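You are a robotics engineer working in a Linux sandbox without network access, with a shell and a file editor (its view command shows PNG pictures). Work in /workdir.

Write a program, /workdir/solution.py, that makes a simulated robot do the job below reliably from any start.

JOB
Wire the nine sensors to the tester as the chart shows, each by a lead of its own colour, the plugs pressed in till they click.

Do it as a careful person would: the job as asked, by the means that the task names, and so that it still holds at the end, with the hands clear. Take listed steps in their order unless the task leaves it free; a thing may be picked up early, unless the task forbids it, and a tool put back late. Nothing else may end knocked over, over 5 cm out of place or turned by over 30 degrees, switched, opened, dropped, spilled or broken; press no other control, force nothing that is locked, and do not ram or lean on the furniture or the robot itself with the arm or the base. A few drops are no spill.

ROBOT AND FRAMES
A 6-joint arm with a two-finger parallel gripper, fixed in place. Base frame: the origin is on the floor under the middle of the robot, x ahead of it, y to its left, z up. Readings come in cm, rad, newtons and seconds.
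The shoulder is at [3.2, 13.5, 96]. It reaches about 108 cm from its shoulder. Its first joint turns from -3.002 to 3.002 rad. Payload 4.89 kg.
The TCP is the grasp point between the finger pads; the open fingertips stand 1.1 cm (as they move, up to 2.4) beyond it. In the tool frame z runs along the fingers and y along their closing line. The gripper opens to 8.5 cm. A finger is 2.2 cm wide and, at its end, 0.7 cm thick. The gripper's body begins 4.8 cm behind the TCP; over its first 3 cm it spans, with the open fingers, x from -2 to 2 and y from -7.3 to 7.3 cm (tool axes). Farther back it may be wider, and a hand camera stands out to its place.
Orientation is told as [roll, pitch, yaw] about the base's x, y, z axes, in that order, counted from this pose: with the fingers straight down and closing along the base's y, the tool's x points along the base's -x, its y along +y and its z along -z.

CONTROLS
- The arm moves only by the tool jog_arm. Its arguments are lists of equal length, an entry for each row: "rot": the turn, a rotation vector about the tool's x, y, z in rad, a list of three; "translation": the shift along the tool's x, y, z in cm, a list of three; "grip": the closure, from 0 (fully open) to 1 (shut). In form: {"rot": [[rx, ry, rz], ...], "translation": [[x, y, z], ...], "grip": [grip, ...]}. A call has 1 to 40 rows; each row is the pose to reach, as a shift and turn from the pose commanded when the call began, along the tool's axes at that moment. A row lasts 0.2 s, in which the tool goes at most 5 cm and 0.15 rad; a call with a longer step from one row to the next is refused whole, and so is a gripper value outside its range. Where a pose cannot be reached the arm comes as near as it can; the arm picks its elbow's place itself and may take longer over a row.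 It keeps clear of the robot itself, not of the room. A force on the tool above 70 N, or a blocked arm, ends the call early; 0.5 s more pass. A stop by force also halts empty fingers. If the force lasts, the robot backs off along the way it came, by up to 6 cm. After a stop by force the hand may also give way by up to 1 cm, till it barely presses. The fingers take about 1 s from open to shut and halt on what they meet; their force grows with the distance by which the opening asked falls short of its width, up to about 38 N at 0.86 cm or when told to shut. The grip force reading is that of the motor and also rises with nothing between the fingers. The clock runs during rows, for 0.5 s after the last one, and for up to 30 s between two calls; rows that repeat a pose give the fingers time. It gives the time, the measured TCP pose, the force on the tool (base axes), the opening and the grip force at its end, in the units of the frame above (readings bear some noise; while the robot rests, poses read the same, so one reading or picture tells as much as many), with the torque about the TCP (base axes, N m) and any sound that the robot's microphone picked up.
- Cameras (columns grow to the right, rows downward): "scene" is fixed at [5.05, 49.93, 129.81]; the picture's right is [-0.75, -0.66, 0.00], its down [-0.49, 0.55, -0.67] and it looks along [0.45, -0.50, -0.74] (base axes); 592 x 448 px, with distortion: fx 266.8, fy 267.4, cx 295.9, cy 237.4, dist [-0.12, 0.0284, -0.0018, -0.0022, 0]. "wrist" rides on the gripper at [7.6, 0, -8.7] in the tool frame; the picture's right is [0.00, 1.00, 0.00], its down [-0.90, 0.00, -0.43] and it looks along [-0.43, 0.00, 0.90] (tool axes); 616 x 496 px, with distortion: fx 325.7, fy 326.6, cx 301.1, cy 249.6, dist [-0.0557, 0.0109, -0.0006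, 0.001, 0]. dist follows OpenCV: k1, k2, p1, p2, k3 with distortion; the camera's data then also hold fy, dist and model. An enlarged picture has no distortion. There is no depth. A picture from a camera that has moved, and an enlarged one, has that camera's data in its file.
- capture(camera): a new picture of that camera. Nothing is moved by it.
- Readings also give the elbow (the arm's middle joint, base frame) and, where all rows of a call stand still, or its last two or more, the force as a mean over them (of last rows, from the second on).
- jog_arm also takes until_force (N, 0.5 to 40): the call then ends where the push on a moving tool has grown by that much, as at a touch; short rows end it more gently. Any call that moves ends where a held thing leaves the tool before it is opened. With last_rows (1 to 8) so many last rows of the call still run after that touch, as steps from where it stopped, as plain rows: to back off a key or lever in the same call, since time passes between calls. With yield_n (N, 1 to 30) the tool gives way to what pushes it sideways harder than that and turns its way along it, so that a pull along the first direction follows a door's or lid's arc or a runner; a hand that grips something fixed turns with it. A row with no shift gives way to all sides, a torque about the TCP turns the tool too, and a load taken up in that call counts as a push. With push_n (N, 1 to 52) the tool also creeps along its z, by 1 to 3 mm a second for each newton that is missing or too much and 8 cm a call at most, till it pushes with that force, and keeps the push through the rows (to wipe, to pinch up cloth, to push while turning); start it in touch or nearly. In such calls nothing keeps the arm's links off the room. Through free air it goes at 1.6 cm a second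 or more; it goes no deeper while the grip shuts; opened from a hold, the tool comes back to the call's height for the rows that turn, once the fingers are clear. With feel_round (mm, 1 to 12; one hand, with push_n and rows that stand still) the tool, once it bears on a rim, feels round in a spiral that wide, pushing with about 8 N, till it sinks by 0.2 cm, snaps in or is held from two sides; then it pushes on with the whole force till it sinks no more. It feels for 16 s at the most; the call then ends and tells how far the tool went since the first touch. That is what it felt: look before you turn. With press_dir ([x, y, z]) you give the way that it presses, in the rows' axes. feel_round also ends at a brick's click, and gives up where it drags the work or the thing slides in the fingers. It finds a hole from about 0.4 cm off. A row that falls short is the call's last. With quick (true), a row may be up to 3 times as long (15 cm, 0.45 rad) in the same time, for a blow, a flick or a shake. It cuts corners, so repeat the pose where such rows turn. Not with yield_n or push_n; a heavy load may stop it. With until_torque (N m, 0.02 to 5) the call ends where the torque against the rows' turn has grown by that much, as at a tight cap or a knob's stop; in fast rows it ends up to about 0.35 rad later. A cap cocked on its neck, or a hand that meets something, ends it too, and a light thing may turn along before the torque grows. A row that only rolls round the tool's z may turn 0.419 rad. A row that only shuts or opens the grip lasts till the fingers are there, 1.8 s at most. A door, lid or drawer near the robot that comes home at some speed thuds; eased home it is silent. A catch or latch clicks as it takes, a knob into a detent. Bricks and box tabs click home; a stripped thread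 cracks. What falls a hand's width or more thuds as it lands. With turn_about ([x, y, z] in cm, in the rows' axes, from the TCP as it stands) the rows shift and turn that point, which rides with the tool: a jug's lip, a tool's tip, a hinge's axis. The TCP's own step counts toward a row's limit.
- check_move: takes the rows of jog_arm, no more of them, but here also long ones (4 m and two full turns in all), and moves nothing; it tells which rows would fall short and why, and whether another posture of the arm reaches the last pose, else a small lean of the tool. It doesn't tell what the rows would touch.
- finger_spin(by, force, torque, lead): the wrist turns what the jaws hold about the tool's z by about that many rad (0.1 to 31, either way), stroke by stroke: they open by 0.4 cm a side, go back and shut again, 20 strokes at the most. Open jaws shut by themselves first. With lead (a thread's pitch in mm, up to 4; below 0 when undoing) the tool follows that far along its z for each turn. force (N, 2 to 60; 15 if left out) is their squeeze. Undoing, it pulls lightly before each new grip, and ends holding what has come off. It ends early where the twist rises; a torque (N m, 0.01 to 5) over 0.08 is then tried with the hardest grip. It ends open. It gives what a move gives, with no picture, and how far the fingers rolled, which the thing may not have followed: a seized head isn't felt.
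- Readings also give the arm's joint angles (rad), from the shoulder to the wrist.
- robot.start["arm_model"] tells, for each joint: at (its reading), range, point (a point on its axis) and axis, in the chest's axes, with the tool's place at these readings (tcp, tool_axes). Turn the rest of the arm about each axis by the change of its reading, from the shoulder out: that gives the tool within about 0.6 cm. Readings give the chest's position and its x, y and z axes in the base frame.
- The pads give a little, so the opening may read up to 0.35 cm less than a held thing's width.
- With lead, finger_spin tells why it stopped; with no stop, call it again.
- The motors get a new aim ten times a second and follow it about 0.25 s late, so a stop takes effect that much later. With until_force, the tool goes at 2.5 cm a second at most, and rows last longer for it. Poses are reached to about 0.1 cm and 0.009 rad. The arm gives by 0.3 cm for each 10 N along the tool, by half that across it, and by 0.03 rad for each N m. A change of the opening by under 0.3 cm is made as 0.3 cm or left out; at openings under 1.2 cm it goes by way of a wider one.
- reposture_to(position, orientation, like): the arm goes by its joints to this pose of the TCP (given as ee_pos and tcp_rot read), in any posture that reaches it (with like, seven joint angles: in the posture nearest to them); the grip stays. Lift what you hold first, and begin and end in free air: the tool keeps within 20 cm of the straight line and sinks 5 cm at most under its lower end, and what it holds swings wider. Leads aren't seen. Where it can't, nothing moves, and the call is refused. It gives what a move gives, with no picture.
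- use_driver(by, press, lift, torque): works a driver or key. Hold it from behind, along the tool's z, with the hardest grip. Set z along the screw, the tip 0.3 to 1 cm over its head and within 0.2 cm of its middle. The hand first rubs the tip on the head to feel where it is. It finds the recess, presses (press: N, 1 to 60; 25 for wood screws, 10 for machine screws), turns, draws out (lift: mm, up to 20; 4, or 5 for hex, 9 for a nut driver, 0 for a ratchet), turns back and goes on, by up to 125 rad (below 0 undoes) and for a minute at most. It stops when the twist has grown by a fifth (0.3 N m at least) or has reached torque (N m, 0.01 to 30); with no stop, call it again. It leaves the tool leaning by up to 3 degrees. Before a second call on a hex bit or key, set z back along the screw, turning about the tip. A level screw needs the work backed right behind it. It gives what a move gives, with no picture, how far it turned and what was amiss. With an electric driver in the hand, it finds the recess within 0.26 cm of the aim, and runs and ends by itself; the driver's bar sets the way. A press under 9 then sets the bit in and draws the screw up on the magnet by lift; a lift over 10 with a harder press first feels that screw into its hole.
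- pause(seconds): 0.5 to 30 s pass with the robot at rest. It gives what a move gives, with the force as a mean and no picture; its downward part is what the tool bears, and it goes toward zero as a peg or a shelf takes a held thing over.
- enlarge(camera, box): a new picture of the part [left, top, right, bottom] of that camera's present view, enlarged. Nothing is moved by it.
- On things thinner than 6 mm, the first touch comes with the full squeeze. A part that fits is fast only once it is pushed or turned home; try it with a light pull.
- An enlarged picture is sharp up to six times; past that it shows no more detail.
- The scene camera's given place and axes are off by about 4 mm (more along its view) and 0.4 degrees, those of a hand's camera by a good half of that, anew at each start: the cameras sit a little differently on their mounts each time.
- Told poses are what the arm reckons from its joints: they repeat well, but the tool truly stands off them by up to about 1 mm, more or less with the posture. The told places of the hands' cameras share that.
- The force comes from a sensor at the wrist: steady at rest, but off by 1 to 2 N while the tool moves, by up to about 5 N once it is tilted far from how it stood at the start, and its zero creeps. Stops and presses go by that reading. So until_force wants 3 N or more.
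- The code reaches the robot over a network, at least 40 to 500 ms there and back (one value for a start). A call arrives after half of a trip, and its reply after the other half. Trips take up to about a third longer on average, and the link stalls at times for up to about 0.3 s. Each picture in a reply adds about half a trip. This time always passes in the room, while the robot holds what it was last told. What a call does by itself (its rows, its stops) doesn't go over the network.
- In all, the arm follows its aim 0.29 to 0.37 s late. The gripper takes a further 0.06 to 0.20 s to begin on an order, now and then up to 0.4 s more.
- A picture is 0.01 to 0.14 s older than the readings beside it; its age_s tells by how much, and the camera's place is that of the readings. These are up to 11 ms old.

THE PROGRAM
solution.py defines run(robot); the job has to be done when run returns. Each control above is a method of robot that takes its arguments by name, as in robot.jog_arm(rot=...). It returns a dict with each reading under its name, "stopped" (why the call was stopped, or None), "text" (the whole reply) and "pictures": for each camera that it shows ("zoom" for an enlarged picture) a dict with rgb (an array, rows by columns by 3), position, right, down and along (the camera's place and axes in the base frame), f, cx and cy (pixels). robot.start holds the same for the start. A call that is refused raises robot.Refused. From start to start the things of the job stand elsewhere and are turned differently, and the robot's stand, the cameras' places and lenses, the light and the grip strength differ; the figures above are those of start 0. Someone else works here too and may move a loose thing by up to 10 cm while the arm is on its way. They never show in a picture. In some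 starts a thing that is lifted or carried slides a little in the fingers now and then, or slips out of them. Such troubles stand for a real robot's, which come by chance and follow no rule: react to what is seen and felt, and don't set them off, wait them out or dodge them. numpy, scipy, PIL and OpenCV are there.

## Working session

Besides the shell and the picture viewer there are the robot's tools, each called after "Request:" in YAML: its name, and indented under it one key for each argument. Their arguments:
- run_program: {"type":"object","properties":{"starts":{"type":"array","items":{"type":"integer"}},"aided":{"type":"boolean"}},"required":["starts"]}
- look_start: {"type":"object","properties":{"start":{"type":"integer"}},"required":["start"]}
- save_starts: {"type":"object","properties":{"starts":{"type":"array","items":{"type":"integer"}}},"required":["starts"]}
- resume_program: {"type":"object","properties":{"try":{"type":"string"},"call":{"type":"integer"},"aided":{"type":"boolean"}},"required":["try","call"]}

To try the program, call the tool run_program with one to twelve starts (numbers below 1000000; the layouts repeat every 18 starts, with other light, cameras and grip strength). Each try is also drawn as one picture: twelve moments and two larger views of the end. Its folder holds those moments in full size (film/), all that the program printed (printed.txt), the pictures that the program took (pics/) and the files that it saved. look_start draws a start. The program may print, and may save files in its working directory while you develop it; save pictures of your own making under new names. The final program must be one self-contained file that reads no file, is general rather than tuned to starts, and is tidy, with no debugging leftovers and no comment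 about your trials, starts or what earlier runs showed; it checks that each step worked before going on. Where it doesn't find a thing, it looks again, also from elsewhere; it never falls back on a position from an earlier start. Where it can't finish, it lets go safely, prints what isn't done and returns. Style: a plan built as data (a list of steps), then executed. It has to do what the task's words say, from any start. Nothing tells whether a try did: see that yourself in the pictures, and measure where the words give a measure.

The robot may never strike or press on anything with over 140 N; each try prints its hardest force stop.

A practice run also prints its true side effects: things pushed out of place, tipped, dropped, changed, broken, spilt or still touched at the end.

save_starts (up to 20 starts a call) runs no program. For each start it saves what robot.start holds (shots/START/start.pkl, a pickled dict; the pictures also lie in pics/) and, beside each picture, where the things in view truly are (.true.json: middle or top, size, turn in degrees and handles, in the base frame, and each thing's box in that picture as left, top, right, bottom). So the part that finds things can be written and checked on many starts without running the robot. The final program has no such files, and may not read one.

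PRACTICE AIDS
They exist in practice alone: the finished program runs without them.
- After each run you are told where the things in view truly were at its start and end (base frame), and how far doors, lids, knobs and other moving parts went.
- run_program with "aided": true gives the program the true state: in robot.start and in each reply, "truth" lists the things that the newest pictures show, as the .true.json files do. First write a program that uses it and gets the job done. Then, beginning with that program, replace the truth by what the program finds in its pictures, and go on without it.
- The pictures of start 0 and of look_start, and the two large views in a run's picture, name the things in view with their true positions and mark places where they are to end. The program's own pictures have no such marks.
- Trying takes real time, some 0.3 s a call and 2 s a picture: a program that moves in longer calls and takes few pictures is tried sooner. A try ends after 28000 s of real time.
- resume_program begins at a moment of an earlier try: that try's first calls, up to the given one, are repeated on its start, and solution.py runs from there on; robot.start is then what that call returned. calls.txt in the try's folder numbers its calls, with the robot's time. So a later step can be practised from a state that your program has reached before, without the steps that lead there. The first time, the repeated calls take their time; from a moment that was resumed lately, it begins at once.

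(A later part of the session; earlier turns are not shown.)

```bash
cd /workdir && cat src/f_arm.py src/g_cell.py
```

```text
# ---------------------------------------------------------------- the arm

class Linkage:
    """Where the arm's wrist and elbow are for a pose of the tool, in the posture that it starts in."""

    def __init__(self, reading):
        model = reading["arm_model"]
        point = np.array(model["point"]) + reading["chest position"]
        side = np.array(model["axis"][1])
        self.base = point[0]
        self.wrist_offset = (point[5] - point[0]) @ side
        self.upper_arm = np.linalg.norm(np.cross(point[3] - point[1], side))
        self.forearm = np.linalg.norm(np.cross(point[4] - point[3], side))
        self.wrist_link = abs((point[6] - point[5]) @ model["axis"][5])
        self.tool_link = abs((np.add(model["tcp"], reading["chest position"]) - point[5]) @ model["axis"][6])
        self.spin_limit = model["range"][6][1]

    def bearing(self, wrist):
        """The way the arm points when its wrist is at a place."""
        radius = np.linalg.norm((wrist - self.base)[:2])
        return yaw_of(wrist - self.base) - np.arcsin(min(self.wrist_offset / radius, 1.0))

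    def solve(self, pose):
        """Points along the wrist and forearm, or None if the pose is out of reach."""
        position, axes = pose
        wrist = position - self.tool_link * axes[:, 2]
        side = np.cross(UP, heading(self.bearing(wrist)))
        if np.linalg.norm((wrist - self.base)[:2]) < self.wrist_offset + 14 or abs(side @ axes[:, 2]) > 0.95:
            return None
        back = unit(np.cross(side, axes[:, 2]))
        bend = wrist + self.wrist_link * back
        end = bend - self.wrist_offset * side
        span = np.linalg.norm(end - self.base)
        spin = -np.arctan2(back @ axes[:, 1], back @ axes[:, 0])
        shortest = 22 if end[2] > self.base[2] else 31
        if not shortest < span < self.upper_arm + self.forearm - 1.0 or abs(spin) > self.spin_limit - 0.12:
            return None
        along = (end - self.base) / span
        share = (span ** 2 + self.upper_arm ** 2 - self.forearm ** 2) / (2 * span)
        elbow = self.base + share * along + np.sqrt(self.upper_arm ** 2 - share ** 2) * np.cross(along, side)
        if side @ axes[:, 2] < -0.8 and back @ unit(end - elbow) > -0.85:     # the hand folds against the forearm
            return None
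        return np.array([wrist, (wrist + bend) / 2, bend, (bend + end) / 2, end, (3 * end + elbow) / 4])

    def reaches(self, pose):
        return self.solve(pose) is not None

    def angles(self, pose):
        """Yaw, pitch and roll, with the yaw counted on from the arm's bearing so that it never wraps."""
        roll, pitch, yaw = Rotation.from_matrix(pose[1] @ TOOL_DOWN).as_euler("xyz")
        middle = self.bearing(pose[0] - self.tool_link * pose[1][:, 2])
        return np.array([middle + wrap(yaw - middle), pitch, roll])

    def rows(self, poses, step=4.5, swing=0.13, eased=False):
        """Poses from just after the first through the others, at most step and swing apart.

        Eased rows change their speed slowly, so that a hanging lead does not swing."""
        states = [np.concatenate([pose[0], self.angles(pose)]) for pose in poses]
        rows = states[:1]
        for start, goal in zip(states, states[1:]):
            change = np.abs(goal - start)
            angle = np.linalg.norm(change[3:]) + 0.6 * min(change[3], change[5])     # yaw and roll may add up
            count = max(np.linalg.norm(change[:3]) / step, angle / swing, 1)
            rows += list(np.linspace(start, goal, int(np.ceil(count)) + 1)[1:])
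        for span in (4, 5) if eased else ():
            padded = np.pad(rows, ((span - 1, span - 1), (0, 0)), "edge")
            rows = np.lib.stride_tricks.sliding_window_view(padded, span, axis=0).mean(-1)
        return [(row[:3], tool_axes(*row[3:])) for row in rows[1:]]


class Arm:
    """The robot's controls, in base-frame poses."""

    def __init__(self, robot):
        self.robot = robot
        self.linkage = Linkage(robot.start)
        self.mount = np.zeros(6)
        self.balance = white_balance(robot.start["pictures"]["wrist"]["rgb"])
        self.clicked = False
        self.latched = 0      # plugs that were heard to click in, less those heard to pop out
        self.note(robot.start)
        self.aim = self.pose
        self.opening = min(self.width, FULL_OPENING)

    def note(self, reading):
        self.reading = reading
        roll, pitch, yaw = reading["tcp_rot"]
        self.pose = np.array(reading["ee_pos"], float), tool_axes(yaw, pitch, roll)
        self.force = np.array(reading["ft_force"], float)
        self.width = reading["width"]
        heard = str(reading.get("heard")).replace("click", "snap")
        self.clicked |= "snap" in heard
        self.latched += heard.count("snap") - heard.count("pop")

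    def jog(self, poses, **options):
        """One call with a row for each pose. Tells whether it got to the last one."""
        position, axes = self.aim
        grip = float(np.clip(1 - self.opening / FULL_OPENING, 0, 1))
        try:
            self.note(self.robot.jog_arm(rot=[turn_between(axes, r).tolist() for _, r in poses],
                                         translation=[((p - position) @ axes).tolist() for p, _ in poses],
                                         grip=[grip] * len(poses), **options))
        except self.robot.Refused as refusal:
            raise Trouble(f"a move was refused ({refusal})") from refusal
        lag, twist = self.pose[0] - poses[-1][0], turn_between(poses[-1][1], self.pose[1])
        arrived = not self.reading["stopped"] and "out of reach" not in self.reading["text"]
        if not arrived or np.linalg.norm(lag) > 1.0 + 0.05 * np.linalg.norm(self.force):
            self.aim = self.pose
        elif np.linalg.norm(poses[-1][0] - position) > 3:
            self.aim = (poses[-1][0] + np.clip(lag / 3, -0.3, 0.3),
                        poses[-1][1] @ turn(np.clip(twist / 3, -0.008, 0.008)))
        else:
            self.aim = poses[-1]
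        return arrived

    def move(self, *goals, step=4.5, swing=0.13, eased=False, **options):
        """Go through the poses on straight lines. Tells whether it got to the last one."""
        poses = self.linkage.rows((self.aim, *goals), step, swing, eased)
        while poses:
            # Tilting shifts the force reading, so a call that stops on force may not tilt far.
            tilted = [axes[2] @ self.aim[1][2] < 0.8 and "until_force" in options for _, axes in poses[:40]]
            count = (tilted + [True]).index(True)
            if not self.jog(poses[:count], **options):
                return False
            del poses[:count]
        return True

    def set_opening(self, opening):
        self.opening = opening
        self.jog([self.aim])

    def look(self):
        return View(self.robot.capture(camera="wrist")["pictures"]["wrist"], self.mount, self.balance)

    def look_closely(self, point, size=240):
        """An enlarged wrist picture about a point."""
        start = self.robot.start
        roll, pitch, yaw = start["tcp_rot"]
        in_tool = (point - self.pose[0]) @ self.pose[1]
        middle = View(start["pictures"]["wrist"]).pixel(start["ee_pos"] + tool_axes(yaw, pitch, roll) @ in_tool)
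        half = np.array([0.5, 0.4]) * size
        middle = np.clip(middle, half, np.array(start["pictures"]["wrist"]["rgb"].shape[1::-1]) - half - 1)
        box = [int(edge) for edge in (*(middle - half), *(middle + half))]
        return View(self.robot.enlarge(camera="wrist", box=box)["pictures"]["zoom"], self.mount, self.balance)


# ---------------------------------------------------------------- what is where

CELL = 0.15            # the bench map's grain
ROW_BOX = {"sensor": np.array([[-2.5, -21.0, -7.0], [2.5, 21.0, -4.0]]),
           "tester": np.array([[-3.3, -20.0, -7.0], [3.3, 20.0, 0.0]])}
SENSOR_SECTION = np.array([[-1.3, -7.0], [1.3, 0.0]])
ARCHES_BOX = np.array([[-1.0, -20.0, 0.0], [12.0, 20.0, 14.0]])     # where the cables of wired leads may stand
LINK_RADII = np.array([5.8, 4.5, 5.8, 4.5, 5.8, 4.5])


def hand_spheres(opening):
    """The hand as spheres (x, y, z, radius) in the tool frame: its finger ends, and the rest."""
    ends, rest = [], []
    for side in (-1, 1):
        ends += [(x, side * (opening / 2 + 0.35), z, 0.35) for x in (-0.8, 0, 0.8) for z in (2.1, 1.3, 0.5)]
        ends += [(0, side * (opening / 2 + 0.7), z, 0.7) for z in (1.2, 0.3, -0.6)]
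        rest += [(0, side * y, z, r) for y, z, r in ((opening / 2 + 1.6, -2.4, 1.5), (opening / 4 + 3.6, -4.6, 1.4),
                                                     (5.4, -7.0, 1.3), (1.8, -5.5, 2.0), (2.2, -8.0, 2.0))]
        rest += [(x, side * 0.9, z, 0.6) for x, z in ((-4.95, -8.45), (-4.95, -11.5), (8.4, -8.6), (7.0, -9.3))]
        rest += [(x, side * 1.5, -10.2, 1.0) for x in (-2.5, 2.5)]
    rest += [(0, 0, -6.8, 2.0), (8.2, 0, -10, 1.6), (5.3, 0, -11.3, 1.0)]
    rest += [(0, 0, z, 3.9) for z in (-12.5, -15, -17.5, -20)]
    return np.array(ends), np.array(rest)


def box_distance(points, box):
    out = np.maximum(box[0] - points, points - box[1])
    return np.linalg.norm(np.maximum(out, 0), axis=-1) + np.minimum(out.max(-1), 0)


@dataclass
class Lead:
    """A loose lead, seen from one plug, with as much of its cable as could be followed."""
    plug: Plug
    mate: Plug | None
    cable: np.ndarray

    @property
    def curl(self):
        """From -1 to 1: whether the other end lies right or left of the way that the cable sets out."""
        end = self.mate.tail if self.mate else self.cable[-1]
        return float(np.clip((end - self.plug.tail) @ np.cross(self.plug.way, UP) / 2, -1, 1))

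    @property
    def coiled(self):
        return np.linalg.norm(self.cable - self.plug.tail, axis=1).max() < min(10.0, 0.3 * len(self.cable) - 2)

    @property
    def plugs(self):
        return [self.plug] + [self.mate] * (self.mate is not None)


class Bench:
    """The rack, the chart, the plugs that are in, and a map of the loose leads."""

    def __init__(self, linkage, rows, chart):
        self.linkage, self.rows, self.chart = linkage, rows, chart
        self.frame = rows["sensor"]
        self.seated = {}      # for each socket with a plug, the yaw of the hand that pressed it in
        self.loose = []
        self.marks = []       # (place, cost): where something did not work, or a plug was laid ready
        self.corner = np.array([-36.0, -66.0])
        back, left = np.meshgrid(np.arange(-36, 34, CELL), np.arange(-66, 66, CELL), indexing="ij")
        self.ground = self.place(back, left, 0.3)
        self.paint = np.zeros(back.shape, np.uint8)
        self.top = np.zeros(back.shape, np.uint8)

    def place(self, back, left, height):
        """The point that far behind and left of the middle sensor, and that high above the bench."""
        local = np.broadcast_arrays(back, left, height + BENCH_Z - self.frame.middle[2])
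        return self.frame.middle + np.stack(local, -1) @ self.frame.axes.T

    def socket(self, end):
        """The mouth of a socket, named by its row and its index."""
        return self.rows[end[0]].socket(end[1])

    def cells(self, points):
        index = np.round((self.frame.local(points)[..., :2] - self.corner) / CELL).astype(int)
        return tuple(np.moveaxis(np.clip(index, 0, np.array(self.top.shape) - 1), -1, 0))

    def distance(self, points):
        """From each point to the nearest thing that stands on the bench."""
        sheet = (points - self.chart.origin) @ self.chart.axes
        gaps = [box_distance(row.local(points), ROW_BOX[kind]) for kind, row in self.rows.items()]
        back, left, height = np.moveaxis(self.frame.local(points), -1, 0)
        radius = np.hypot(back, left - PITCH * np.clip(np.round(left / PITCH), -4, 4))
        gaps += [box_distance(np.stack([radius, height], -1), SENSOR_SECTION), box_distance(sheet, CHART_BOX)]
        mouths = np.reshape([self.socket(end) for end in self.seated], (-1, 3))
        gaps += [box_distance(points[..., None, :] - mouths, np.outer([0, top], UP)).min(-1, initial=99) - half_width
                 for top, half_width in ((2.6, 0.9), (4.2, 0.4))]     # the seated plugs' bodies and boots
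        return np.min(gaps, 0)

    def clearance(self, pose, opening, fingers=True, arches=False):
        """The least gap between the robot and the bench or what stands on it; negative if out of reach."""
        links = self.linkage.solve(pose)
        if links is None:
            return -99.0
        ends, rest = hand_spheres(opening)
        spheres = np.vstack([ends, rest]) if fingers else rest
        points = np.vstack([pose[0] + spheres[:, :3] @ pose[1].T, links])
        gaps = np.minimum(self.distance(points), points[:, 2] - BENCH_Z)
        if arches and self.seated:
            gaps = np.minimum(gaps, box_distance(self.frame.local(points), ARCHES_BOX))
        return float(np.min(gaps - np.concatenate([spheres[:, 3], LINK_RADII])))

    def in_sight(self, view, points):
        """Which points on the bench a view shows steeply, and not behind the fingers, rack or chart."""
        slope = (view.position - points) / (view.position - points)[..., 2:]
        seen = above_fingers(view, points) & (np.linalg.norm(slope, axis=-1) < 1.45)
        for height in (0, 3, 6, 9, 12) if self.seated else (0, 3, 6):
            back, left, _ = np.moveaxis(self.frame.local(points + height * slope), -1, 0)
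            seen &= (back < -1.6) | (np.abs(left) > 18)
        sheet, eye = (points - self.chart.origin) @ self.chart.axes, (view.position - self.chart.origin) @ self.chart.axes
        across = eye[0] + (sheet[..., 0] - eye[0]) * eye[2] / np.maximum(eye[2] - sheet[..., 2], 1e-3)
        return seen & ((sheet[..., 2] > 0) | (np.abs(across) > CHART_BOX[1, 0]))

    def update(self, view):
        """Replace what is known of the part of the bench that a view shows."""
        seen = self.in_sight(view, self.ground)
        pixels = view.pixel(self.ground[seen])
        green = np.zeros_like(self.top)
        green[seen] = sample(view.tint("green"), pixels) > 0.3
        known = cv2.findNonZero(self.top | cv2.morphologyEx(green, cv2.MORPH_OPEN, disc(5)))
        if known is not None:
            cv2.fillConvexPoly(self.top, cv2.convexHull(known), 1)
        red, yellow, blue = (sample(view.tint(colour), pixels) for colour in COLOURS)
        # A thin red cable blurs into the green and then looks brownish.
        self.paint[seen] = np.select([red > np.maximum(yellow - 0.4, -0.12), yellow > 0.25, blue > 0.1], [1, 2, 3])
        fresh = lying_plugs(view, self.in_sight)
        self.loose = fresh + [old for old in self.loose
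                              if not self.in_sight(view, np.array([old.tip, old.tail])).all()
                              and all(np.linalg.norm(old.centre - new.centre) > 1.2 for new in fresh)]

    def trace(self, plug):
        """Follow a loose plug's cable on the map."""
        paint = cv2.GaussianBlur(np.float32(self.paint == COLOURS.index(plug.colour) + 1), (0, 0), 1.2)
        kin = [other for other in self.loose if other.colour == plug.colour and other is not plug]
        bends = np.linspace(-0.7, 0.7, 15)
        points, yaw = [plug.tail], yaw_of(-plug.way)
        while len(points) < 2.2 * CABLE:
            for other in kin if len(points) > 1.5 * CABLE else ():
                if np.linalg.norm(other.tail - points[-1]) < 1.2:
                    return Lead(plug, other, np.array(points))
            ahead = points[-1] + np.array([np.outer([0.4, 0.8, 1.2], heading(yaw + bend)) for bend in bends])
            score = paint[self.cells(ahead)].mean(1) * (1 - 0.6 * bends ** 2)
            if score.max() < 0.08:
                break
            yaw += bends[score.argmax()]
            points.append(points[-1] + 0.5 * heading(yaw))
        beside = [other for other in kin if np.linalg.norm(other.tail - plug.tail) < 5 and other.way @ plug.way > 0.95]
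        return Lead(plug, next(iter(beside), None), np.array(points))

    def without(self, lead):
        """The map's paint with a lead taken away."""
        paint = self.paint.copy()
        for points, width in [(lead.cable, 1.3)] + [([plug.tail, plug.tip], 3.0) for plug in lead.plugs]:
            line = np.int32(self.cells(np.array(points))[::-1]).T
            cv2.polylines(paint, [line.copy()], False, 0, int(width / CELL))
        return paint

    def take(self, lead):
        self.paint = self.without(lead)
        self.loose = [plug for plug in self.loose if all(plug is not end for end in lead.plugs)]

    def mapped(self, plug):
        """Whether the map already has something of a plug's colour where it lies."""
        return self.paint[self.cells(plug.centre)] == COLOURS.index(plug.colour) + 1

    def bias(self, place):
        """A cost that steers a new attempt by what happened at a place before."""
        return sum(cost for mark, cost in self.marks if np.linalg.norm((mark - place)[:2]) < 3)

    def within_reach(self, pose):
        """The pose, drawn toward the bench's front as far as the arm needs, or else set more upright."""
        yaw, pitch, roll = self.linkage.angles(pose)
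        poses = ((pose[0] - step * self.frame.axes[:, 0], axes)
                 for axes in (pose[1], tool_axes(yaw, 0.8 * pitch, 0.8 * roll)) for step in np.arange(0, 45, 1.5))
        return next((p for p in poses if self.linkage.reaches(p)), pose)

    def room(self, paint):
        """For each cell, the distance to the nearest lead or edge."""
        return cv2.distanceTransform(np.uint8((self.top > 0) & (paint == 0)), cv2.DIST_L2, 5) * CELL

    def route(self, start, goal, opening):
        """Poses that lead from start to goal well clear of everything."""
        def free(way, arches):
            poses = self.linkage.rows([start, start, *way], 3, 0.2)
            poses = [pose for pose in poses[:-1][:4] if self.linkage.reaches(pose)] + poses[min(4, len(poses) - 1):]
            wanted = min(2.5, *(self.clearance(poses[k], opening, arches=arches) for k in (0, -1)))
            return all(self.clearance(pose, opening, arches=arches) > max(wanted, -20) - 0.15 for pose in poses)

        ways = [[goal]]
        for upright, inward, rise in itertools.product((False, True), (1.0, 0.85), (0, 5, 10, 16, 24)):
            level = max(start[0][2], goal[0][2]) + rise
            ways.append([(np.array([*(inward * pose[0][:2]), level]),
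                          tool_axes(self.linkage.angles(pose)[0]) if upright else pose[1])
                         for pose in (start, goal)] + [goal])
        for arches, way in itertools.product((True, False), ways):
            if free(way, False) and (not arches or free(way, True)):
                return way
        raise Trouble("no free way for the arm")
```

```bash
cd /workdir && cat src/h_choose.py; cat dev/log.py dev/say.py dev/tail.py dev/audit.py dev/lint.py
```

```text
# ---------------------------------------------------------------- choices

CAMERA = np.array([7.6, 0.0, -8.7])
SIGHT = unit([-0.12, 0.0, 1.0])      # the middle of the wrist picture's part that the fingers leave free
GRASP_OPENING = 2.6
WIDE_OPENING = 3.8
PIN_OPENING = 0.8                    # lets a finger pass between the pins of two plugs that touch
HANG = 26.3                          # from a held plug's centre down to the tip of the hanging one
LOOP = 6.0                           # and how far behind the upright hand it hangs
ASKEW = np.radians(75)               # the hand's yaw to the rack at a sensor: it keeps the camera out of the cables
OUTWARD = np.radians(150)            # and with a coiled lead, whose free plug stays near the held one
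REGRIP_COST = 5.0                    # of having to set a plug down and grasp it anew


@dataclass
class Grasp:
    """How the hand takes a plug. The frame's x runs along the plug, and the hand comes in along its z.

    The hand leans back over the cable, so that it is nearly upright once the plug is."""
    cost: float
    frame: np.ndarray
    lean: float
    floor: float
    opening: float = GRASP_OPENING

    def pose(self, plug, standoff=0.0):
        axes = self.frame @ turn([0, self.lean, 0])
        # The pads end short of the plug's shoulder, or they would land on the socket before it does.
        forth = np.clip(0.8 - PAD_CORNER[0] * np.cos(self.lean), 0, 0.25)
        tips = plug.centre + self.frame @ [forth, 0, 0.9 - PAD_CORNER[0] * abs(np.sin(self.lean))]
        tips[2] = max(tips[2], self.floor + np.abs(axes[2, :2]) @ [PAD_CORNER[0], self.opening / 2 + FINGER - 0.4])
        return tips - PAD_CORNER[2] * axes[:, 2] - standoff * self.frame[:, 2], axes


def raised(pose, height):
    return pose[0] + height * UP, pose[1]


def backed(pose, distance):
    return pose[0] - distance * pose[1][:, 2], pose[1]


def viewpoint(target, distance, yaw, pitch):
    axes = tool_axes(yaw, pitch)
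    return target - axes @ (CAMERA + distance * SIGHT), axes


def upright_pose(held, tip, yaw):
    """The pose that sets a held plug upright with its tip at a place; the cable leaves toward yaw."""
    axes = tool_axes(yaw, held.lean - np.pi / 2)
    return tip - axes @ held.tip, axes


def hanging_pose(bench, held, place, height, yaw):
    """The pose in which a lead, held at that height above the bench, hangs over a place."""
    middle = bench.linkage.bearing(place - LOOP * heading(yaw))
    yaw = np.clip(yaw, middle - 2.7, middle + 2.7)
    centre = np.array([*place[:2], BENCH_Z + height]) - LOOP * heading(yaw)
    return bench.within_reach((centre - tool_axes(yaw) @ held.centre, tool_axes(yaw)))


def possible_grasps(bench, plug, wished_lean):
    """Grasps of a plug that lies, leans or dangles, whatever is around it."""
    dip = np.arcsin(-plug.way[2]) * (plug.way[2] < -0.35)
    rise = np.degrees(np.arcsin(max(plug.way[2], 0)))
    floor = 0.22 + (plug.centre[2] - HALF_BODY[0] if not dip and plug.centre[2] > BENCH_Z + 2.5 else BENCH_Z)
    beside = [unit((bench.socket(end) - plug.centre) * [1, 1, 0]) for end in bench.seated
              if np.linalg.norm(bench.socket(end) - plug.centre) < 7 and ROW_COLOURS[end[0]][end[1]] == plug.colour]
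    rolls, skews = (range(-180, 180, 10), (0,)) if dip else (range(-18, 19, 6), range(-16, 17, 8))
    for roll, skew in itertools.product(rolls, skews):
        frame = tool_axes(yaw_of(-plug.way) + np.radians(skew), -dip) @ turn([np.radians(roll), 0, 0])
        if dip:
            # Square to the plug's faces, from above, and beside the loop that it dangles from.
            along, across = frame[:, 1] @ plug.axes[:, :2]
            cost = 2 * abs(along * across) + 1 + frame[2, 2] + sum(2 * abs(frame[:, 2] @ way) for way in beside)
        else:
            cost = 0.25 * abs(roll) + 0.08 * abs(skew)
        for lean in (60, 55, 50, 45, 30, 15, 0, -15, -30, -45):
            short = wished_lean + (5 if dip else rise) - lean
            firm = lean >= max(45, 40 + rise) and (dip or abs(roll) <= 6)
            more = max(0.14 * short, -0.06 * short) if firm else REGRIP_COST + 0.02 * abs(lean - 15)
            yield Grasp(cost + more, frame, np.radians(lean), floor)


def grasp_risk(bench, plug, grasp):
    """What it costs that a grasp comes near other things; infinite if it cannot be made."""
    pose, near = grasp.pose(plug), grasp.pose(plug, 2)
    if pose[1][2, 2] > -0.4 or not bench.linkage.reaches(near):
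        return np.inf
    spheres = np.vstack(hand_spheres(grasp.opening))
    points, radii = pose[0] + spheres[:, :3] @ pose[1].T, spheres[:, 3]
    if min(bench.distance(points) - radii) < 0.1:
        return np.inf
    gap = min(bench.clearance(p, grasp.opening, fingers=False)
              for p in (pose, near, bench.within_reach(raised(near, 6))))
    crowd = [box_distance((points - other.centre) @ other.axes, [-HALF_BODY, HALF_BODY]) - radii
             for other in bench.loose if 1.0 < np.linalg.norm(other.centre - plug.centre) < 20]
    return 2 * max(0.0, 1.4 - gap) + np.clip(2.5 - 12 * np.min(crowd, initial=1.0), 0, 4) if gap > 0.6 else np.inf


def choose_grasp(bench, plug, wished_lean=60):
    """The best way to grasp a loose plug, or None."""
    best, least = None, np.inf
    for grasp in sorted(possible_grasps(bench, plug, wished_lean), key=lambda grasp: grasp.cost):
        if grasp.cost < least and (cost := grasp.cost + grasp_risk(bench, plug, grasp)) < least:
            best, least = grasp, cost
    return best and replace(best, cost=least)


def widened(bench, plug, grasp):
    """The grasp with the fingers opened wide, if there is room for that."""
    wide = replace(grasp, opening=WIDE_OPENING)
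    free = bench.room(bench.without(Lead(plug, None, bench.trace(plug).cable)))[bench.cells(plug.centre)] > 3.2
    return wide if free and grasp_risk(bench, plug, wide) < grasp_risk(bench, plug, grasp) + 0.3 else grasp


def pinch_pose(plug, swivel, short=0.0):
    """The pose in which the upright hand holds a lying plug by its pin, or stands that far short of it."""
    tips = plug.tip + (0.3 + short) * heading(yaw_of(plug.way))
    tips[2] = max(tips[2] - 0.25, BENCH_Z + 0.22)
    return tips + PAD_CORNER[2] * UP, tool_axes(yaw_of(plug.way) + swivel)


def choose_pinch(bench, plug):
    """(swivel, shift): which way round to take a lying plug by its pin, and the move that gives it room."""
    room, options = bench.room(bench.paint), []
    for aside in (-6, -3.5, 3.5, 6) if plug.centre[2] < BENCH_Z + 1.6 else ():
        shift = aside * unit(np.cross(UP, plug.way))
        moved = replace(plug, centre=plug.centre + shift)
        grasp = choose_grasp(bench, moved)
        for swivel in (np.pi, 0) if grasp else ():
            poses = [pinch_pose(at, swivel, short) for at in (plug, moved) for short in (0, 2)]
            if min(bench.clearance(pose, PIN_OPENING) for pose in poses) > 0.1:
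                cost = grasp.cost + 0.4 * abs(aside) - 2 * min(room[bench.cells(moved.centre)], 2.5)
                options.append((cost, swivel, shift))
    if not options:
        raise Trouble("the fingers did not get hold of the plug")
    return min(options, key=lambda option: option[0])[1:]


def choose_yaw(bench, held, end, wish):
    """(cost, yaw): the way the cable is to leave the hand while it presses a held plug into a socket.

    At a sensor the hand keeps close to the wished yaw, because the laid lead swings round with it."""
    socket, weight = bench.socket(end), 4 if end[0] == "sensor" else 1
    stubs = np.reshape([bench.socket(other) + height * UP for other in bench.seated for height in (3.8, 5.3)], (-1, 3))
    spheres = np.vstack(hand_spheres(GRASP_OPENING))
    best = np.inf, None
    for swivel in sorted(np.radians(np.arange(-330, 331, 7.5)), key=abs):
        if best[0] <= weight * abs(swivel):
            break
        pose = upright_pose(held, socket - PIN * UP, wish + swivel)
        if abs(bench.linkage.angles(pose)[0] - wish - swivel) > 1:     # the wrist would have to turn the other way
            continue
        gap = min(bench.clearance(p, GRASP_OPENING, fingers=False) for p in (pose, raised(pose, 6), backed(pose, 3)))
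        points = pose[0] + spheres[:, :3] @ pose[1].T
        near = np.min(np.linalg.norm(stubs[:, None] - points, axis=2) - spheres[:, 3], initial=9)
        cost = weight * abs(swivel) + 2 * max(0.0, 1.5 - near) + max(0.0, 2.0 - gap)
        if gap > 0.4 and cost < best[0]:
            best = cost, wish + swivel
    if best[1] is None:
        raise Trouble("there is no room for the hand at the socket")
    return best


def choose_lane(bench, sensor, lead, tried=()):
    """(cost, lane, yaw): the way from a sensor to where the lead's free plug is to lie, and the hand's yaw.

    The cable's curl should keep it off the sensors. The lane belongs on the side to which the hand will lean
    at the tester, or the cable winds round the fingers there."""
    room, socket = bench.room(bench.without(lead)), bench.frame.socket(sensor)
    goal, options = bench.chart.wiring[sensor], []
    for side in (-1, 1):
        wish = bench.frame.yaw + side * (OUTWARD if lead.coiled else ASKEW)
        cramped, yaw = choose_yaw(bench, plug_in_hand(lead.plug.colour, 1.0), ("sensor", sensor), wish)
        if lead.coiled:
            base = 2 * cramped + 0.3 * len(bench.seated)
        else:
            base = cramped + 2 * (side * lead.curl + 1) + 4 * (("tester", goal - side) in bench.seated)
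        base += 0.7 * (side * (sensor - goal) < 0)
        for slant in (27, 31, 35, 39, 43):
            way = heading(bench.frame.yaw + side * np.radians(90 + slant))
            track = room[bench.cells(socket + np.outer(np.arange(14, 29), way))]
            cost = base + np.mean(np.maximum(0, 5.0 - track) ** 2) * (not lead.coiled) + 0.07 * abs(slant - 36)
            options.append((cost + sum(2 * (way @ lane > 0.7) + (way @ lane > 0.995) for lane in tried), way, yaw))
    return min(options, key=lambda option: option[0])


def correct_lane(bench, end, lane, plug):
    """(lane, yaw) for laying a lead anew, after its free plug came to rest too near the sensors."""
    back, left, _ = (plug.centre - bench.socket(end)) @ bench.frame.axes
    angle = wrap(yaw_of(lane) - bench.frame.yaw)
    side = np.sign(angle)
    swivel = wrap(side * np.arccos(max(-1, -11 / np.hypot(back, left))) - np.arctan2(left, back))
    angle = bench.frame.yaw + side * np.clip(side * (angle + swivel), 2.0, 3.0)
    return heading(angle), bench.seated[end] + swivel * (np.hypot(back, left) < 10)


def choose_lead(bench, sensor):
    """(cost, lead): the best of the loose leads of a sensor's colour; the lead is None if none can be got at."""
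    colour, options = ROW_COLOURS["sensor"][sensor], []
    for plug in bench.loose:
        if plug.colour == colour and (grasp := choose_grasp(bench, plug)):
            lead = bench.trace(plug)
            back, left, _ = bench.frame.local(lead.cable).T
            in_the_way = np.mean((back < -5) & (np.abs(left) < 32))
            # Another lead that lies across this one is lifted with it, and stays on if it is near the hand.
            line = np.vstack([np.linspace(plug.tip, plug.tail, 16), lead.cable])
            covered = ~np.isin(bench.paint[bench.cells(line)], (0, COLOURS.index(colour) + 1))
            crossed = bench.room(bench.without(lead))[bench.cells(lead.cable[:14])].min() < 0.9
            cost = grasp.cost + choose_lane(bench, sensor, lead)[0] + bench.bias(plug.centre)
            cost += 2 * (lead.mate is None) + 3 * min(covered.sum(), 2) + 8 * covered[:28].any() + 3 * crossed
            options.append((cost - 4 * in_the_way + 0.1 * back.mean(), lead))
    return min(options, key=lambda option: option[0], default=(30.0, None))


def choose_spot(bench, near):
    """A free place in front of the sensors for a plug, and the way for its cable to lie from there."""
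    room, options = bench.room(bench.paint), []
    for left, side in itertools.product(range(-36, 37, 3), (-1, 1)):
        place, way = bench.place(-11.5, left, 0), heading(bench.frame.yaw + side * np.radians(87))
        track = room[bench.cells(place + np.outer(np.arange(-4, 22), way))]
        cost = np.mean(np.maximum(0, 5.0 - track) ** 2) + 0.02 * np.linalg.norm(place + 16 * way - near)
        options.append((cost + 0.04 * abs(left + 8 * side) + abs(bench.bias(place)), place, way))
    return min(options, key=lambda option: option[0])[1:]


def choose_order(bench):
    """The sensors in the order that costs least.

    The tester's plugs grow as one run, so that the hand can always lean over empty sockets there."""
    sensor_of = {socket: sensor for sensor, socket in bench.chart.wiring.items()}

    def extended(run, socket):
        total, order, state = run
        state = copy.copy(state)
        cost, lead = choose_lead(state, sensor_of[socket])
        if lead:
            state.take(lead)
        state.seated = state.seated | {("sensor", sensor_of[socket]): 0.0, ("tester", socket): 0.0}
        return total + cost - len(order) * (lead is None), order + [sensor_of[socket]], state

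    runs = [(0.0, [], bench)] * 10
    for size in range(1, 10):
        runs = [min(extended(runs[first + 1], first), extended(runs[first], first + size - 1), key=lambda run: run[0])
                for first in range(10 - size)]
    return runs[0][1]




import pickle as _pickle, time as _time
np.set_printoptions(precision=2, suppress=True, linewidth=200)
class Logged:
    def __init__(s, robot):
        s.r = robot; s.start = robot.start; s.Refused = robot.Refused; s.n = 0
        s.f = open('log.pkl', 'wb'); s.t0 = _time.time(); s.dump('start', {}, robot.start)
    def dump(s, name, k, o):
        o = dict(o); s.clock = o.get('clock', s.__dict__.get('clock', 0))
        o['pictures'] = {c: {a: (b if a != 'rgb' else None) for a, b in p.items()} for c, p in (o.get('pictures') or {}).items()}
        _pickle.dump((s.n, name, k, o, _time.time() - s.t0), s.f); s.f.flush()
    def __getattr__(s, name):
        def call(**k):
            if _time.time() - s.t0 > 5400 and name == 'jog_arm': raise RuntimeError('dev time limit')
            o = getattr(s.r, name)(**k); s.n += 1; s.dump(name, k, o); return o
        return call
_R = [None]
_J = [None]
def say(*a):
    r = _R[0]
    with open('say.txt', 'a') as f:
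        _print('%4d %5.0f %5.0f' % (r.n, r.clock, _time.time() - r.t0), *[round(float(x), 2) if isinstance(x, (float, np.floating)) else x for x in a], file=f)
def snap(point, size=130):
    v = View(_R[0].start['pictures']['scene'])
    h = np.array([0.5, 0.4]) * size; m = np.clip(v.pixel(point), h + 1, np.array([591, 447]) - h)
    return _R[0].enlarge(camera='scene', box=[int(e) for e in (*(m - h), *(m + h))])
_run = run
_print = print
def print(*a):
    say('PRINT', *a)
def run(robot):
    import traceback
    robot = _R[0] = Logged(robot)
    try:
        _run(robot)
    except Exception:
        say(traceback.format_exc()[-600:])
        robot.capture(camera='wrist')
import pickle,sys
for d in sys.argv[1:]:
    f=open(d+'/log.pkl','rb'); H=[]; F=0
    while True:
        try: n,name,k,o,t=pickle.load(f)
        except Exception: break
        if o.get('heard'): H.append((n,o['heard']))
    s=sum(h.count('snap') for n,h in H); print(d[5:],'net',s-sum(h.count('pop') for n,h in H),[x for x in H if x[1]!='snap'])
import ast,sys,builtins,symtable
src=open('/workdir/solution.py').read(); tree=ast.parse(src)
top=symtable.symtable(src,'s','exec')
known={s.get_name() for s in top.get_symbols() if s.is_assigned() or s.is_imported() or s.is_namespace()}|set(dir(builtins))
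used=set()
def walk(t):
    for s in t.get_symbols():
        if s.is_referenced() and s.is_global():
            used.add(s.get_name())
            if s.get_name() not in known: print('UNDEFINED',s.get_name(),'in',t.get_name())
        if t.get_type()=='function' and s.is_local() and not s.is_referenced() and not s.get_name().startswith(('_','.')) and '-u' in sys.argv:
            def fr(t,n): return any((n in c.get_identifiers() and c.lookup(n).is_free()) for c in t.get_children())
            if not fr(t,s.get_name()): print('unused local',s.get_name(),'in',t.get_name())
    for c in t.get_children(): walk(c)
walk(top)
funcs={n.name:(n,0) for n in tree.body if isinstance(n,ast.FunctionDef)}
cls={c.name:{n.name:(n,1) for n in c.body if isinstance(n,ast.FunctionDef)} for c in tree.body if isinstance(c,ast.ClassDef)}
attrs={c.name:set(cls[c.name])|{n.attr for n in ast.walk(c) if isinstance(n,ast.Attribute) and isinstance(n.ctx,ast.Store)}|{n.target.id for n in c.body if isinstance(n,ast.AnnAssign)} for c in tree.body if isinstance(c,ast.ClassDef)}
OBJ={'arm':'Arm','bench':'Bench','job':'Job','linkage':'Linkage','eyes':'Eyes','hand':'Hand'}
def check(call,fn,skip):
    a=fn.args; names=[x.arg for x in a.args][skip:]
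    if any(isinstance(x,ast.Starred) for x in call.args) or any(k.arg is None for k in call.keywords): return
    kw=[k.arg for k in call.keywords]; n=len(call.args)
    need=names[:len(names)-len(a.defaults)]
    if (n>len(names) and not a.vararg) or any(x not in kw for x in need[n:]) or (not a.kwarg and any(k not in names+[x.arg for x in a.kwonlyargs] for k in kw)):
        print('ARGS',call.lineno,ast.unparse(call)[:100])
for node in tree.body:
    me=node.name if isinstance(node,ast.ClassDef) else None
    def owner(v):
        name=v.id if isinstance(v,ast.Name) else v.attr if isinstance(v,ast.Attribute) else None
        o=me if name=='self' else OBJ.get(name)
        return o if o in cls else None
    for n in ast.walk(node):
        if isinstance(n,ast.Attribute):
            used.add(n.attr)
            if owner(n.value) and n.attr not in attrs[owner(n.value)]: print('NO ATTR',n.lineno,ast.unparse(n))
        if isinstance(n,ast.Call):
            if isinstance(n.func,ast.Name) and n.func.id in funcs: check(n,*funcs[n.func.id])
            elif isinstance(n.func,ast.Attribute) and owner(n.func.value) and n.func.attr in cls[owner(n.func.value)]: check(n,*cls[owner(n.func.value)][n.func.attr])
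if '-u' in sys.argv:
    print('unused:',[k for k in (known-set(dir(builtins)))|set().union(*attrs.values()) if k not in used and not k.startswith('_')])
    print('long lines:',[i+1 for i,l in enumerate(src.split('\n')) if len(l)>120])
```

```bash
cd /workdir && cat src/b_view.py src/c_rack.py src/d_chart.py
```

```text
# ---------------------------------------------------------------- pictures

class View:
    """A picture with its camera. mount is the camera's error on its bracket: a shift and a turn."""

    def __init__(self, picture, mount=np.zeros(6), balance=1.0):
        self.rgb = (picture["rgb"] * balance).astype(np.float32)
        self.smooth = cv2.GaussianBlur(self.rgb, (0, 0), 0.6)
        left, _, right = np.linalg.svd(np.array([picture[k] for k in ("right", "down", "along")], float).T)
        self.told = np.array(picture["position"], float), left @ right
        self.focal = np.array([picture["f"], picture.get("fy", picture["f"])], float)
        self.centre = np.array([picture["cx"], picture["cy"]], float)
        self.dist = np.array(picture.get("dist", np.zeros(5)), float)
        self.tints = {}
        self.remount(mount)

    def remount(self, mount):
        position, axes = self.told
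        self.position = position + axes @ mount[:3]
        self.axes = axes @ turn(mount[3:])

    def distort(self, q):
        k1, k2, p1, p2, k3 = self.dist
        x, y = q[..., 0], q[..., 1]
        r2 = np.minimum(x * x + y * y, 4.0)
        gain = 1 + r2 * (k1 + r2 * (k2 + r2 * k3))
        return np.stack([x * gain + 2 * p1 * x * y + p2 * (r2 + 2 * x * x),
                         y * gain + 2 * p2 * x * y + p1 * (r2 + 2 * y * y)], -1)

    def pixel(self, points):
        c = (np.asarray(points, float) - self.position) @ self.axes
        q = np.clip(c[..., :2] / np.maximum(c[..., 2:], 1e-3), -9, 9)
        return self.distort(q) * self.focal + self.centre

    def ray(self, pixels):
        seen = (np.asarray(pixels, float) - self.centre) / self.focal
        q = seen
        for _ in range(8):
            q = q + seen - self.distort(q)
        return unit(np.concatenate([q, np.ones_like(q[..., :1])], -1) @ self.axes.T)

    def at_height(self, pixels, z):
        ray = self.ray(pixels)
        return self.position + ray * (z - self.position[2]) / np.minimum(ray[..., 2:], -1e-3)

    def scale(self, point):
        """Pixels per cm at a point."""
        return self.focal[0] / max((point - self.position) @ self.axes[:, 2], 1.0)

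    def shows(self, points, margin=2):
        p = self.pixel(points)
        return np.all((p >= margin) & (p < np.array(self.rgb.shape[1::-1]) - 1 - margin), -1)

    def tint(self, colour):
        """How strongly each pixel has the colour, whatever its brightness: about 0.5 where it has it."""
        if colour not in self.tints:
            self.tints[colour] = tint(self.smooth, colour)
        return self.tints[colour]

    def sample(self, image, points):
        return sample(image, self.pixel(points))


def white_balance(rgb):
    """Channel gains that make the picture's nearly grey parts grey."""
    pixels = rgb.reshape(-1, 3).astype(float)
    top = pixels.max(1)
    greys = pixels[(top > 60) & (top < 240) & (pixels.min(1) > 0.7 * top)]
    return greys.mean() / greys.mean(0) if len(greys) > 1000 else np.ones(3)


def tint(rgb, colour):
    r, g, b = np.moveaxis(np.asarray(rgb, np.float32), -1, 0)
    if colour == "red":
        excess = r - np.maximum(1.3 * g, b)
    elif colour == "yellow":
        excess = np.minimum(np.minimum(r, g) - b, 3 * g - 1.5 * r)
    elif colour == "blue":
        excess = np.minimum(b - r, 1.3 * (b - g))
    else:
        excess = np.minimum(g - r, 2.5 * (g - b))
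    return excess / (np.maximum(np.maximum(r, g), b) + 12)


def sample(image, pixels):
    """The image's values between its pixels; zero outside it."""
    at = [pixels[..., 1], pixels[..., 0]]
    if image.ndim == 2:
        return ndimage.map_coordinates(image, at, np.float32, order=1)
    return np.stack([ndimage.map_coordinates(image[..., k], at, np.float32, order=1) for k in range(3)], -1)


def disc(radius):
    size = 2 * max(int(round(radius)), 1) + 1
    return cv2.getStructuringElement(cv2.MORPH_ELLIPSE, (size, size))


def work_centre(view):
    """Roughly where the coloured things on the green bench are, or None."""
    x, y = np.meshgrid(np.arange(-60, 110, 0.5), np.arange(-110, 110, 0.5), indexing="ij")
    ground = np.stack([x, y, np.full_like(x, BENCH_Z + 1)], -1)
    green = (view.sample(view.tint("green"), ground) > 0.25).astype(np.uint8)
    bench = ndimage.binary_fill_holes(cv2.morphologyEx(green, cv2.MORPH_CLOSE, disc(12)))
    bench &= (np.hypot(x, y) > 35) & (np.hypot(x, y) < 100)
    middles = []
    for colour in COLOURS:
        spots = ground[bench & (view.sample(view.tint(colour), ground) > 0.2)]
        if len(spots) > 10:
            middles.append(np.median(spots, 0))
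    return np.mean(middles, 0) if middles else None


# ---------------------------------------------------------------- sockets

@dataclass
class Row:
    """Nine sockets in a line. yaw points across the row, away from the robot."""
    middle: np.ndarray
    yaw: float

    @property
    def axes(self):
        return turn(UP * self.yaw)

    def socket(self, index):
        return self.middle + np.multiply.outer((4 - np.asarray(index)) * PITCH, self.axes[:, 1])

    def local(self, points):
        return (points - self.middle) @ self.axes


def find_dots(view, radius):
    """Pixels and colours of the coloured discs and rings of about that radius in pixels."""
    dots = []
    for colour, level in itertools.product(COLOURS, (0.3, 0.2, 0.1)):
        mask = view.tint(colour) > level
        holes, _ = ndimage.label(~mask)
        mask |= np.bincount(holes.ravel())[holes] < 2.5 * radius ** 2
        solid = cv2.morphologyEx(mask.astype(np.uint8), cv2.MORPH_OPEN, disc(0.55 * radius))
        _, _, stats, middles = cv2.connectedComponentsWithStats(solid)
        for (_, _, wide, high, area), pixel in zip(stats[1:], middles[1:]):
            is_new = all(np.linalg.norm(pixel - p) > radius for p, _ in dots)
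            if is_new and area > 1.3 * radius ** 2 and max(wide, high) < 3.6 * radius:
                dots.append((pixel, colour))
    return dots


def find_line(places, colours, kind):
    """The nine evenly spaced points with a row's colours that fit the most places, or None."""
    fits = np.array([[c == wanted for c in colours] for wanted in ROW_COLOURS[kind]])
    best, best_score = None, 6.0
    for first, last in itertools.product((0, 1, 2), (6, 7, 8)):
        for a, b in itertools.product(np.flatnonzero(fits[first]), np.flatnonzero(fits[last])):
            pitch = (places[b] - places[a]) / (last - first)
            if 0.7 < np.linalg.norm(pitch) / PITCH < 1.3:
                line = places[a] + np.outer(np.arange(9) - first, pitch)
                gaps = np.where(fits, np.linalg.norm(line[:, None] - places, axis=2), 9).min(1)
                score = np.clip(1 - (gaps / 1.5) ** 2, 0, 1).sum()
                if score > best_score:
                    best, best_score = line, score
    return best


def find_rows(view):
    """The rows of sockets that a view from above shows."""
    dots = find_dots(view, 1.1 * view.scale(view.at_height(view.centre * [1, 0.7], BENCH_Z + 7)))
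    rows = {}
    for kind in ROW_COLOURS:
        places = view.at_height(np.reshape([p for p, _ in dots], (-1, 2)), BENCH_Z + ROW_HEIGHT[kind])
        # The chart shows the same patterns, but farther from the robot.
        reach = np.linalg.norm(places[:, :2], axis=1)
        keep = reach < 110
        while (line := find_line(places[keep], [c for (_, c), k in zip(dots, keep) if k], kind)) is not None:
            rows[kind] = Row(line[4], wrap(yaw_of(line[0] - line[8]) - np.pi / 2))
            keep &= rows[kind].local(places)[:, 0] < -3
    return rows


def eye_pixel(view, place, kind, colour):
    """The exact pixel of the socket that is near a place, from the inner edge of its ring, or None."""
    angles = np.linspace(0, 2 * np.pi, 32, endpoint=False)
    spokes = np.stack([np.cos(angles), np.sin(angles), 0 * angles], 1)
    if not view.shows(place + 1.3 * spokes).all():
        return None
    image, radius = view.tint(colour), EYE_RADIUS[kind]
    steps = np.arange(-1.0, 1.01, 0.1)
    tries = place + np.array([[x, y, 0] for x in steps for y in steps])
    ring = view.sample(image, tries[:, None] + (radius + 0.22) * spokes[::2])
    inside = view.sample(image, tries[:, None] + (radius - 0.22) * spokes[::2])
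    place = tries[np.argmax(np.quantile(ring, 0.15, axis=1) - inside.mean(1))]
    radii = np.arange(radius - 0.3, radius + 0.3, 0.01)
    for _ in range(3):
        profile = view.sample(image, place + spokes[:, None] * radii[:, None])
        low, high = np.median(profile[:, :10]), np.median(profile.max(1))
        edge = radii[np.argmax(profile > (low + high) / 2, 1)]
        place = place + 2 * (edge[:, None] * spokes).mean(0)
    if high - low < 0.1 or edge.std() > 0.05 or abs(edge.mean() - radius) > 0.18:
        return None
    return view.pixel(place)


def socket_sightings(view, rows):
    """(kind, index, pixel) of every socket that the view shows clearly."""
    found = [(kind, index, eye_pixel(view, row.socket(index), kind, colour))
             for kind, row in rows.items() for index, colour in enumerate(ROW_COLOURS[kind])]
    return [sighting for sighting in found if sighting[2] is not None]


def adjust(views, rows):
    """Fit both rows and the camera's mount to the sockets seen from several poses."""
    sightings = [socket_sightings(view, rows) for view in views]
    if any(sum(sum(s[0] == kind for s in seen) >= 3 for seen in sightings) < 3 for kind in rows):
        raise Trouble("the sockets were not seen from enough sides")

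    def unpack(x):
        return {kind: Row(x[6 + 4 * k:9 + 4 * k], x[9 + 4 * k]) for k, kind in enumerate(rows)}

    def misses(x):
        sockets = {kind: row.socket(np.arange(9)) for kind, row in unpack(x).items()}
        out = [x[:3] / 0.3, x[3:6] / 0.006]
        for view, seen in zip(views, sightings):
            view.remount(x[:6])
            if seen:
                out.append((view.pixel([sockets[k][i] for k, i, _ in seen]) - [p for _, _, p in seen]).ravel())
        return np.concatenate(out)

    start = np.concatenate([np.zeros(6)] + [[*row.middle, row.yaw] for row in rows.values()])
    fit = optimize.least_squares(misses, start, loss="soft_l1", x_scale="jac")
    if np.median(np.abs(misses(fit.x))) > 1.5:
        raise Trouble("the views of the sockets do not agree")
    return unpack(fit.x), fit.x[:6]


# ---------------------------------------------------------------- the chart

CHART_PITCH = 4.2
CHART_ROW = {"sensor": 0.0, "tester": 11.1}      # the rows of dots, up the sheet
CHART_STUB = 1.8                                 # a line runs this far straight out of its dot
CHART_BOX = np.array([[-21.0, -10.0, -16.0], [21.0, 20.0, 0.0]])     # the sheet and its stand
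INK_TINT = {"red": 0.0, "yellow": 0.13, "blue": 0.12}                # a thin line blurs into the paper


@dataclass
class Chart:
    """The sheet's frame (x right, y up, z to the reader) and the tester socket of each sensor."""
    origin: np.ndarray
    axes: np.ndarray
    wiring: dict


def locate_chart(view, tester):
    """The frame of the sheet, from its two rows of dots."""
    back, left, _ = tester.axes.T
    front = unit(0.5 * UP - back)
    origin = tester.middle + 15 * back
    dots = find_dots(view, 0.8 * view.scale(origin + 10 * UP))
    pixels = np.reshape([p for p, _ in dots], (-1, 2))
    rays = view.ray(pixels)
    places = view.position + rays * ((origin - view.position) @ front / (rays @ front))[:, None]
    colours = [c if place[2] > BENCH_Z + 5 else None for (_, c), place in zip(dots, places)]
    drawn, seen = [], []
    for kind, height in CHART_ROW.items():
        line = find_line(places, colours, kind)
        if line is None:
            raise Trouble(f"the chart's {kind} dots were not found")
        for index, point in enumerate(line):
            gaps = np.linalg.norm(places - point, axis=1)
            if gaps.min() < 1.2:
                drawn.append([(index - 4) * CHART_PITCH, height, 0.0])
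                seen.append(pixels[gaps.argmin()])
    axes = np.stack([-left, np.cross(left, front), front], 1)
    fit = optimize.least_squares(
        lambda x: (view.pixel(origin + x[:3] + drawn @ (axes @ turn(x[3:])).T) - seen).ravel(),
        np.zeros(6), loss="soft_l1", x_scale="jac")
    return origin + fit.x[:3], axes @ turn(fit.x[3:])


def read_chart(view, tester):
    """Follow the coloured lines from the sensors' dots to the tester's."""
    origin, axes = locate_chart(view, tester)

    def inked(sensor, socket):
        line = np.linspace([(sensor - 4) * CHART_PITCH, CHART_ROW["sensor"] + CHART_STUB, 0],
                           [(socket - 4) * CHART_PITCH, CHART_ROW["tester"] - CHART_STUB, 0], 60)
        band = line[:, None] + np.outer([-0.2, -0.1, 0, 0.1, 0.2], unit(np.cross(line[-1] - line[0], UP)))
        colour = ROW_COLOURS["sensor"][sensor]
        return np.mean(view.sample(view.tint(colour), origin + band @ axes.T).max(1) > INK_TINT[colour])

    cover = np.array([[inked(sensor, socket) for socket in range(9)] for sensor in range(9)])
    wiring = dict(enumerate(cover.argmax(1).tolist()))
    if cover.max(1).min() < 0.6 or len(set(wiring.values())) < 9:
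        raise Trouble("the chart's lines could not be followed")
    return Chart(origin, axes, wiring)
```

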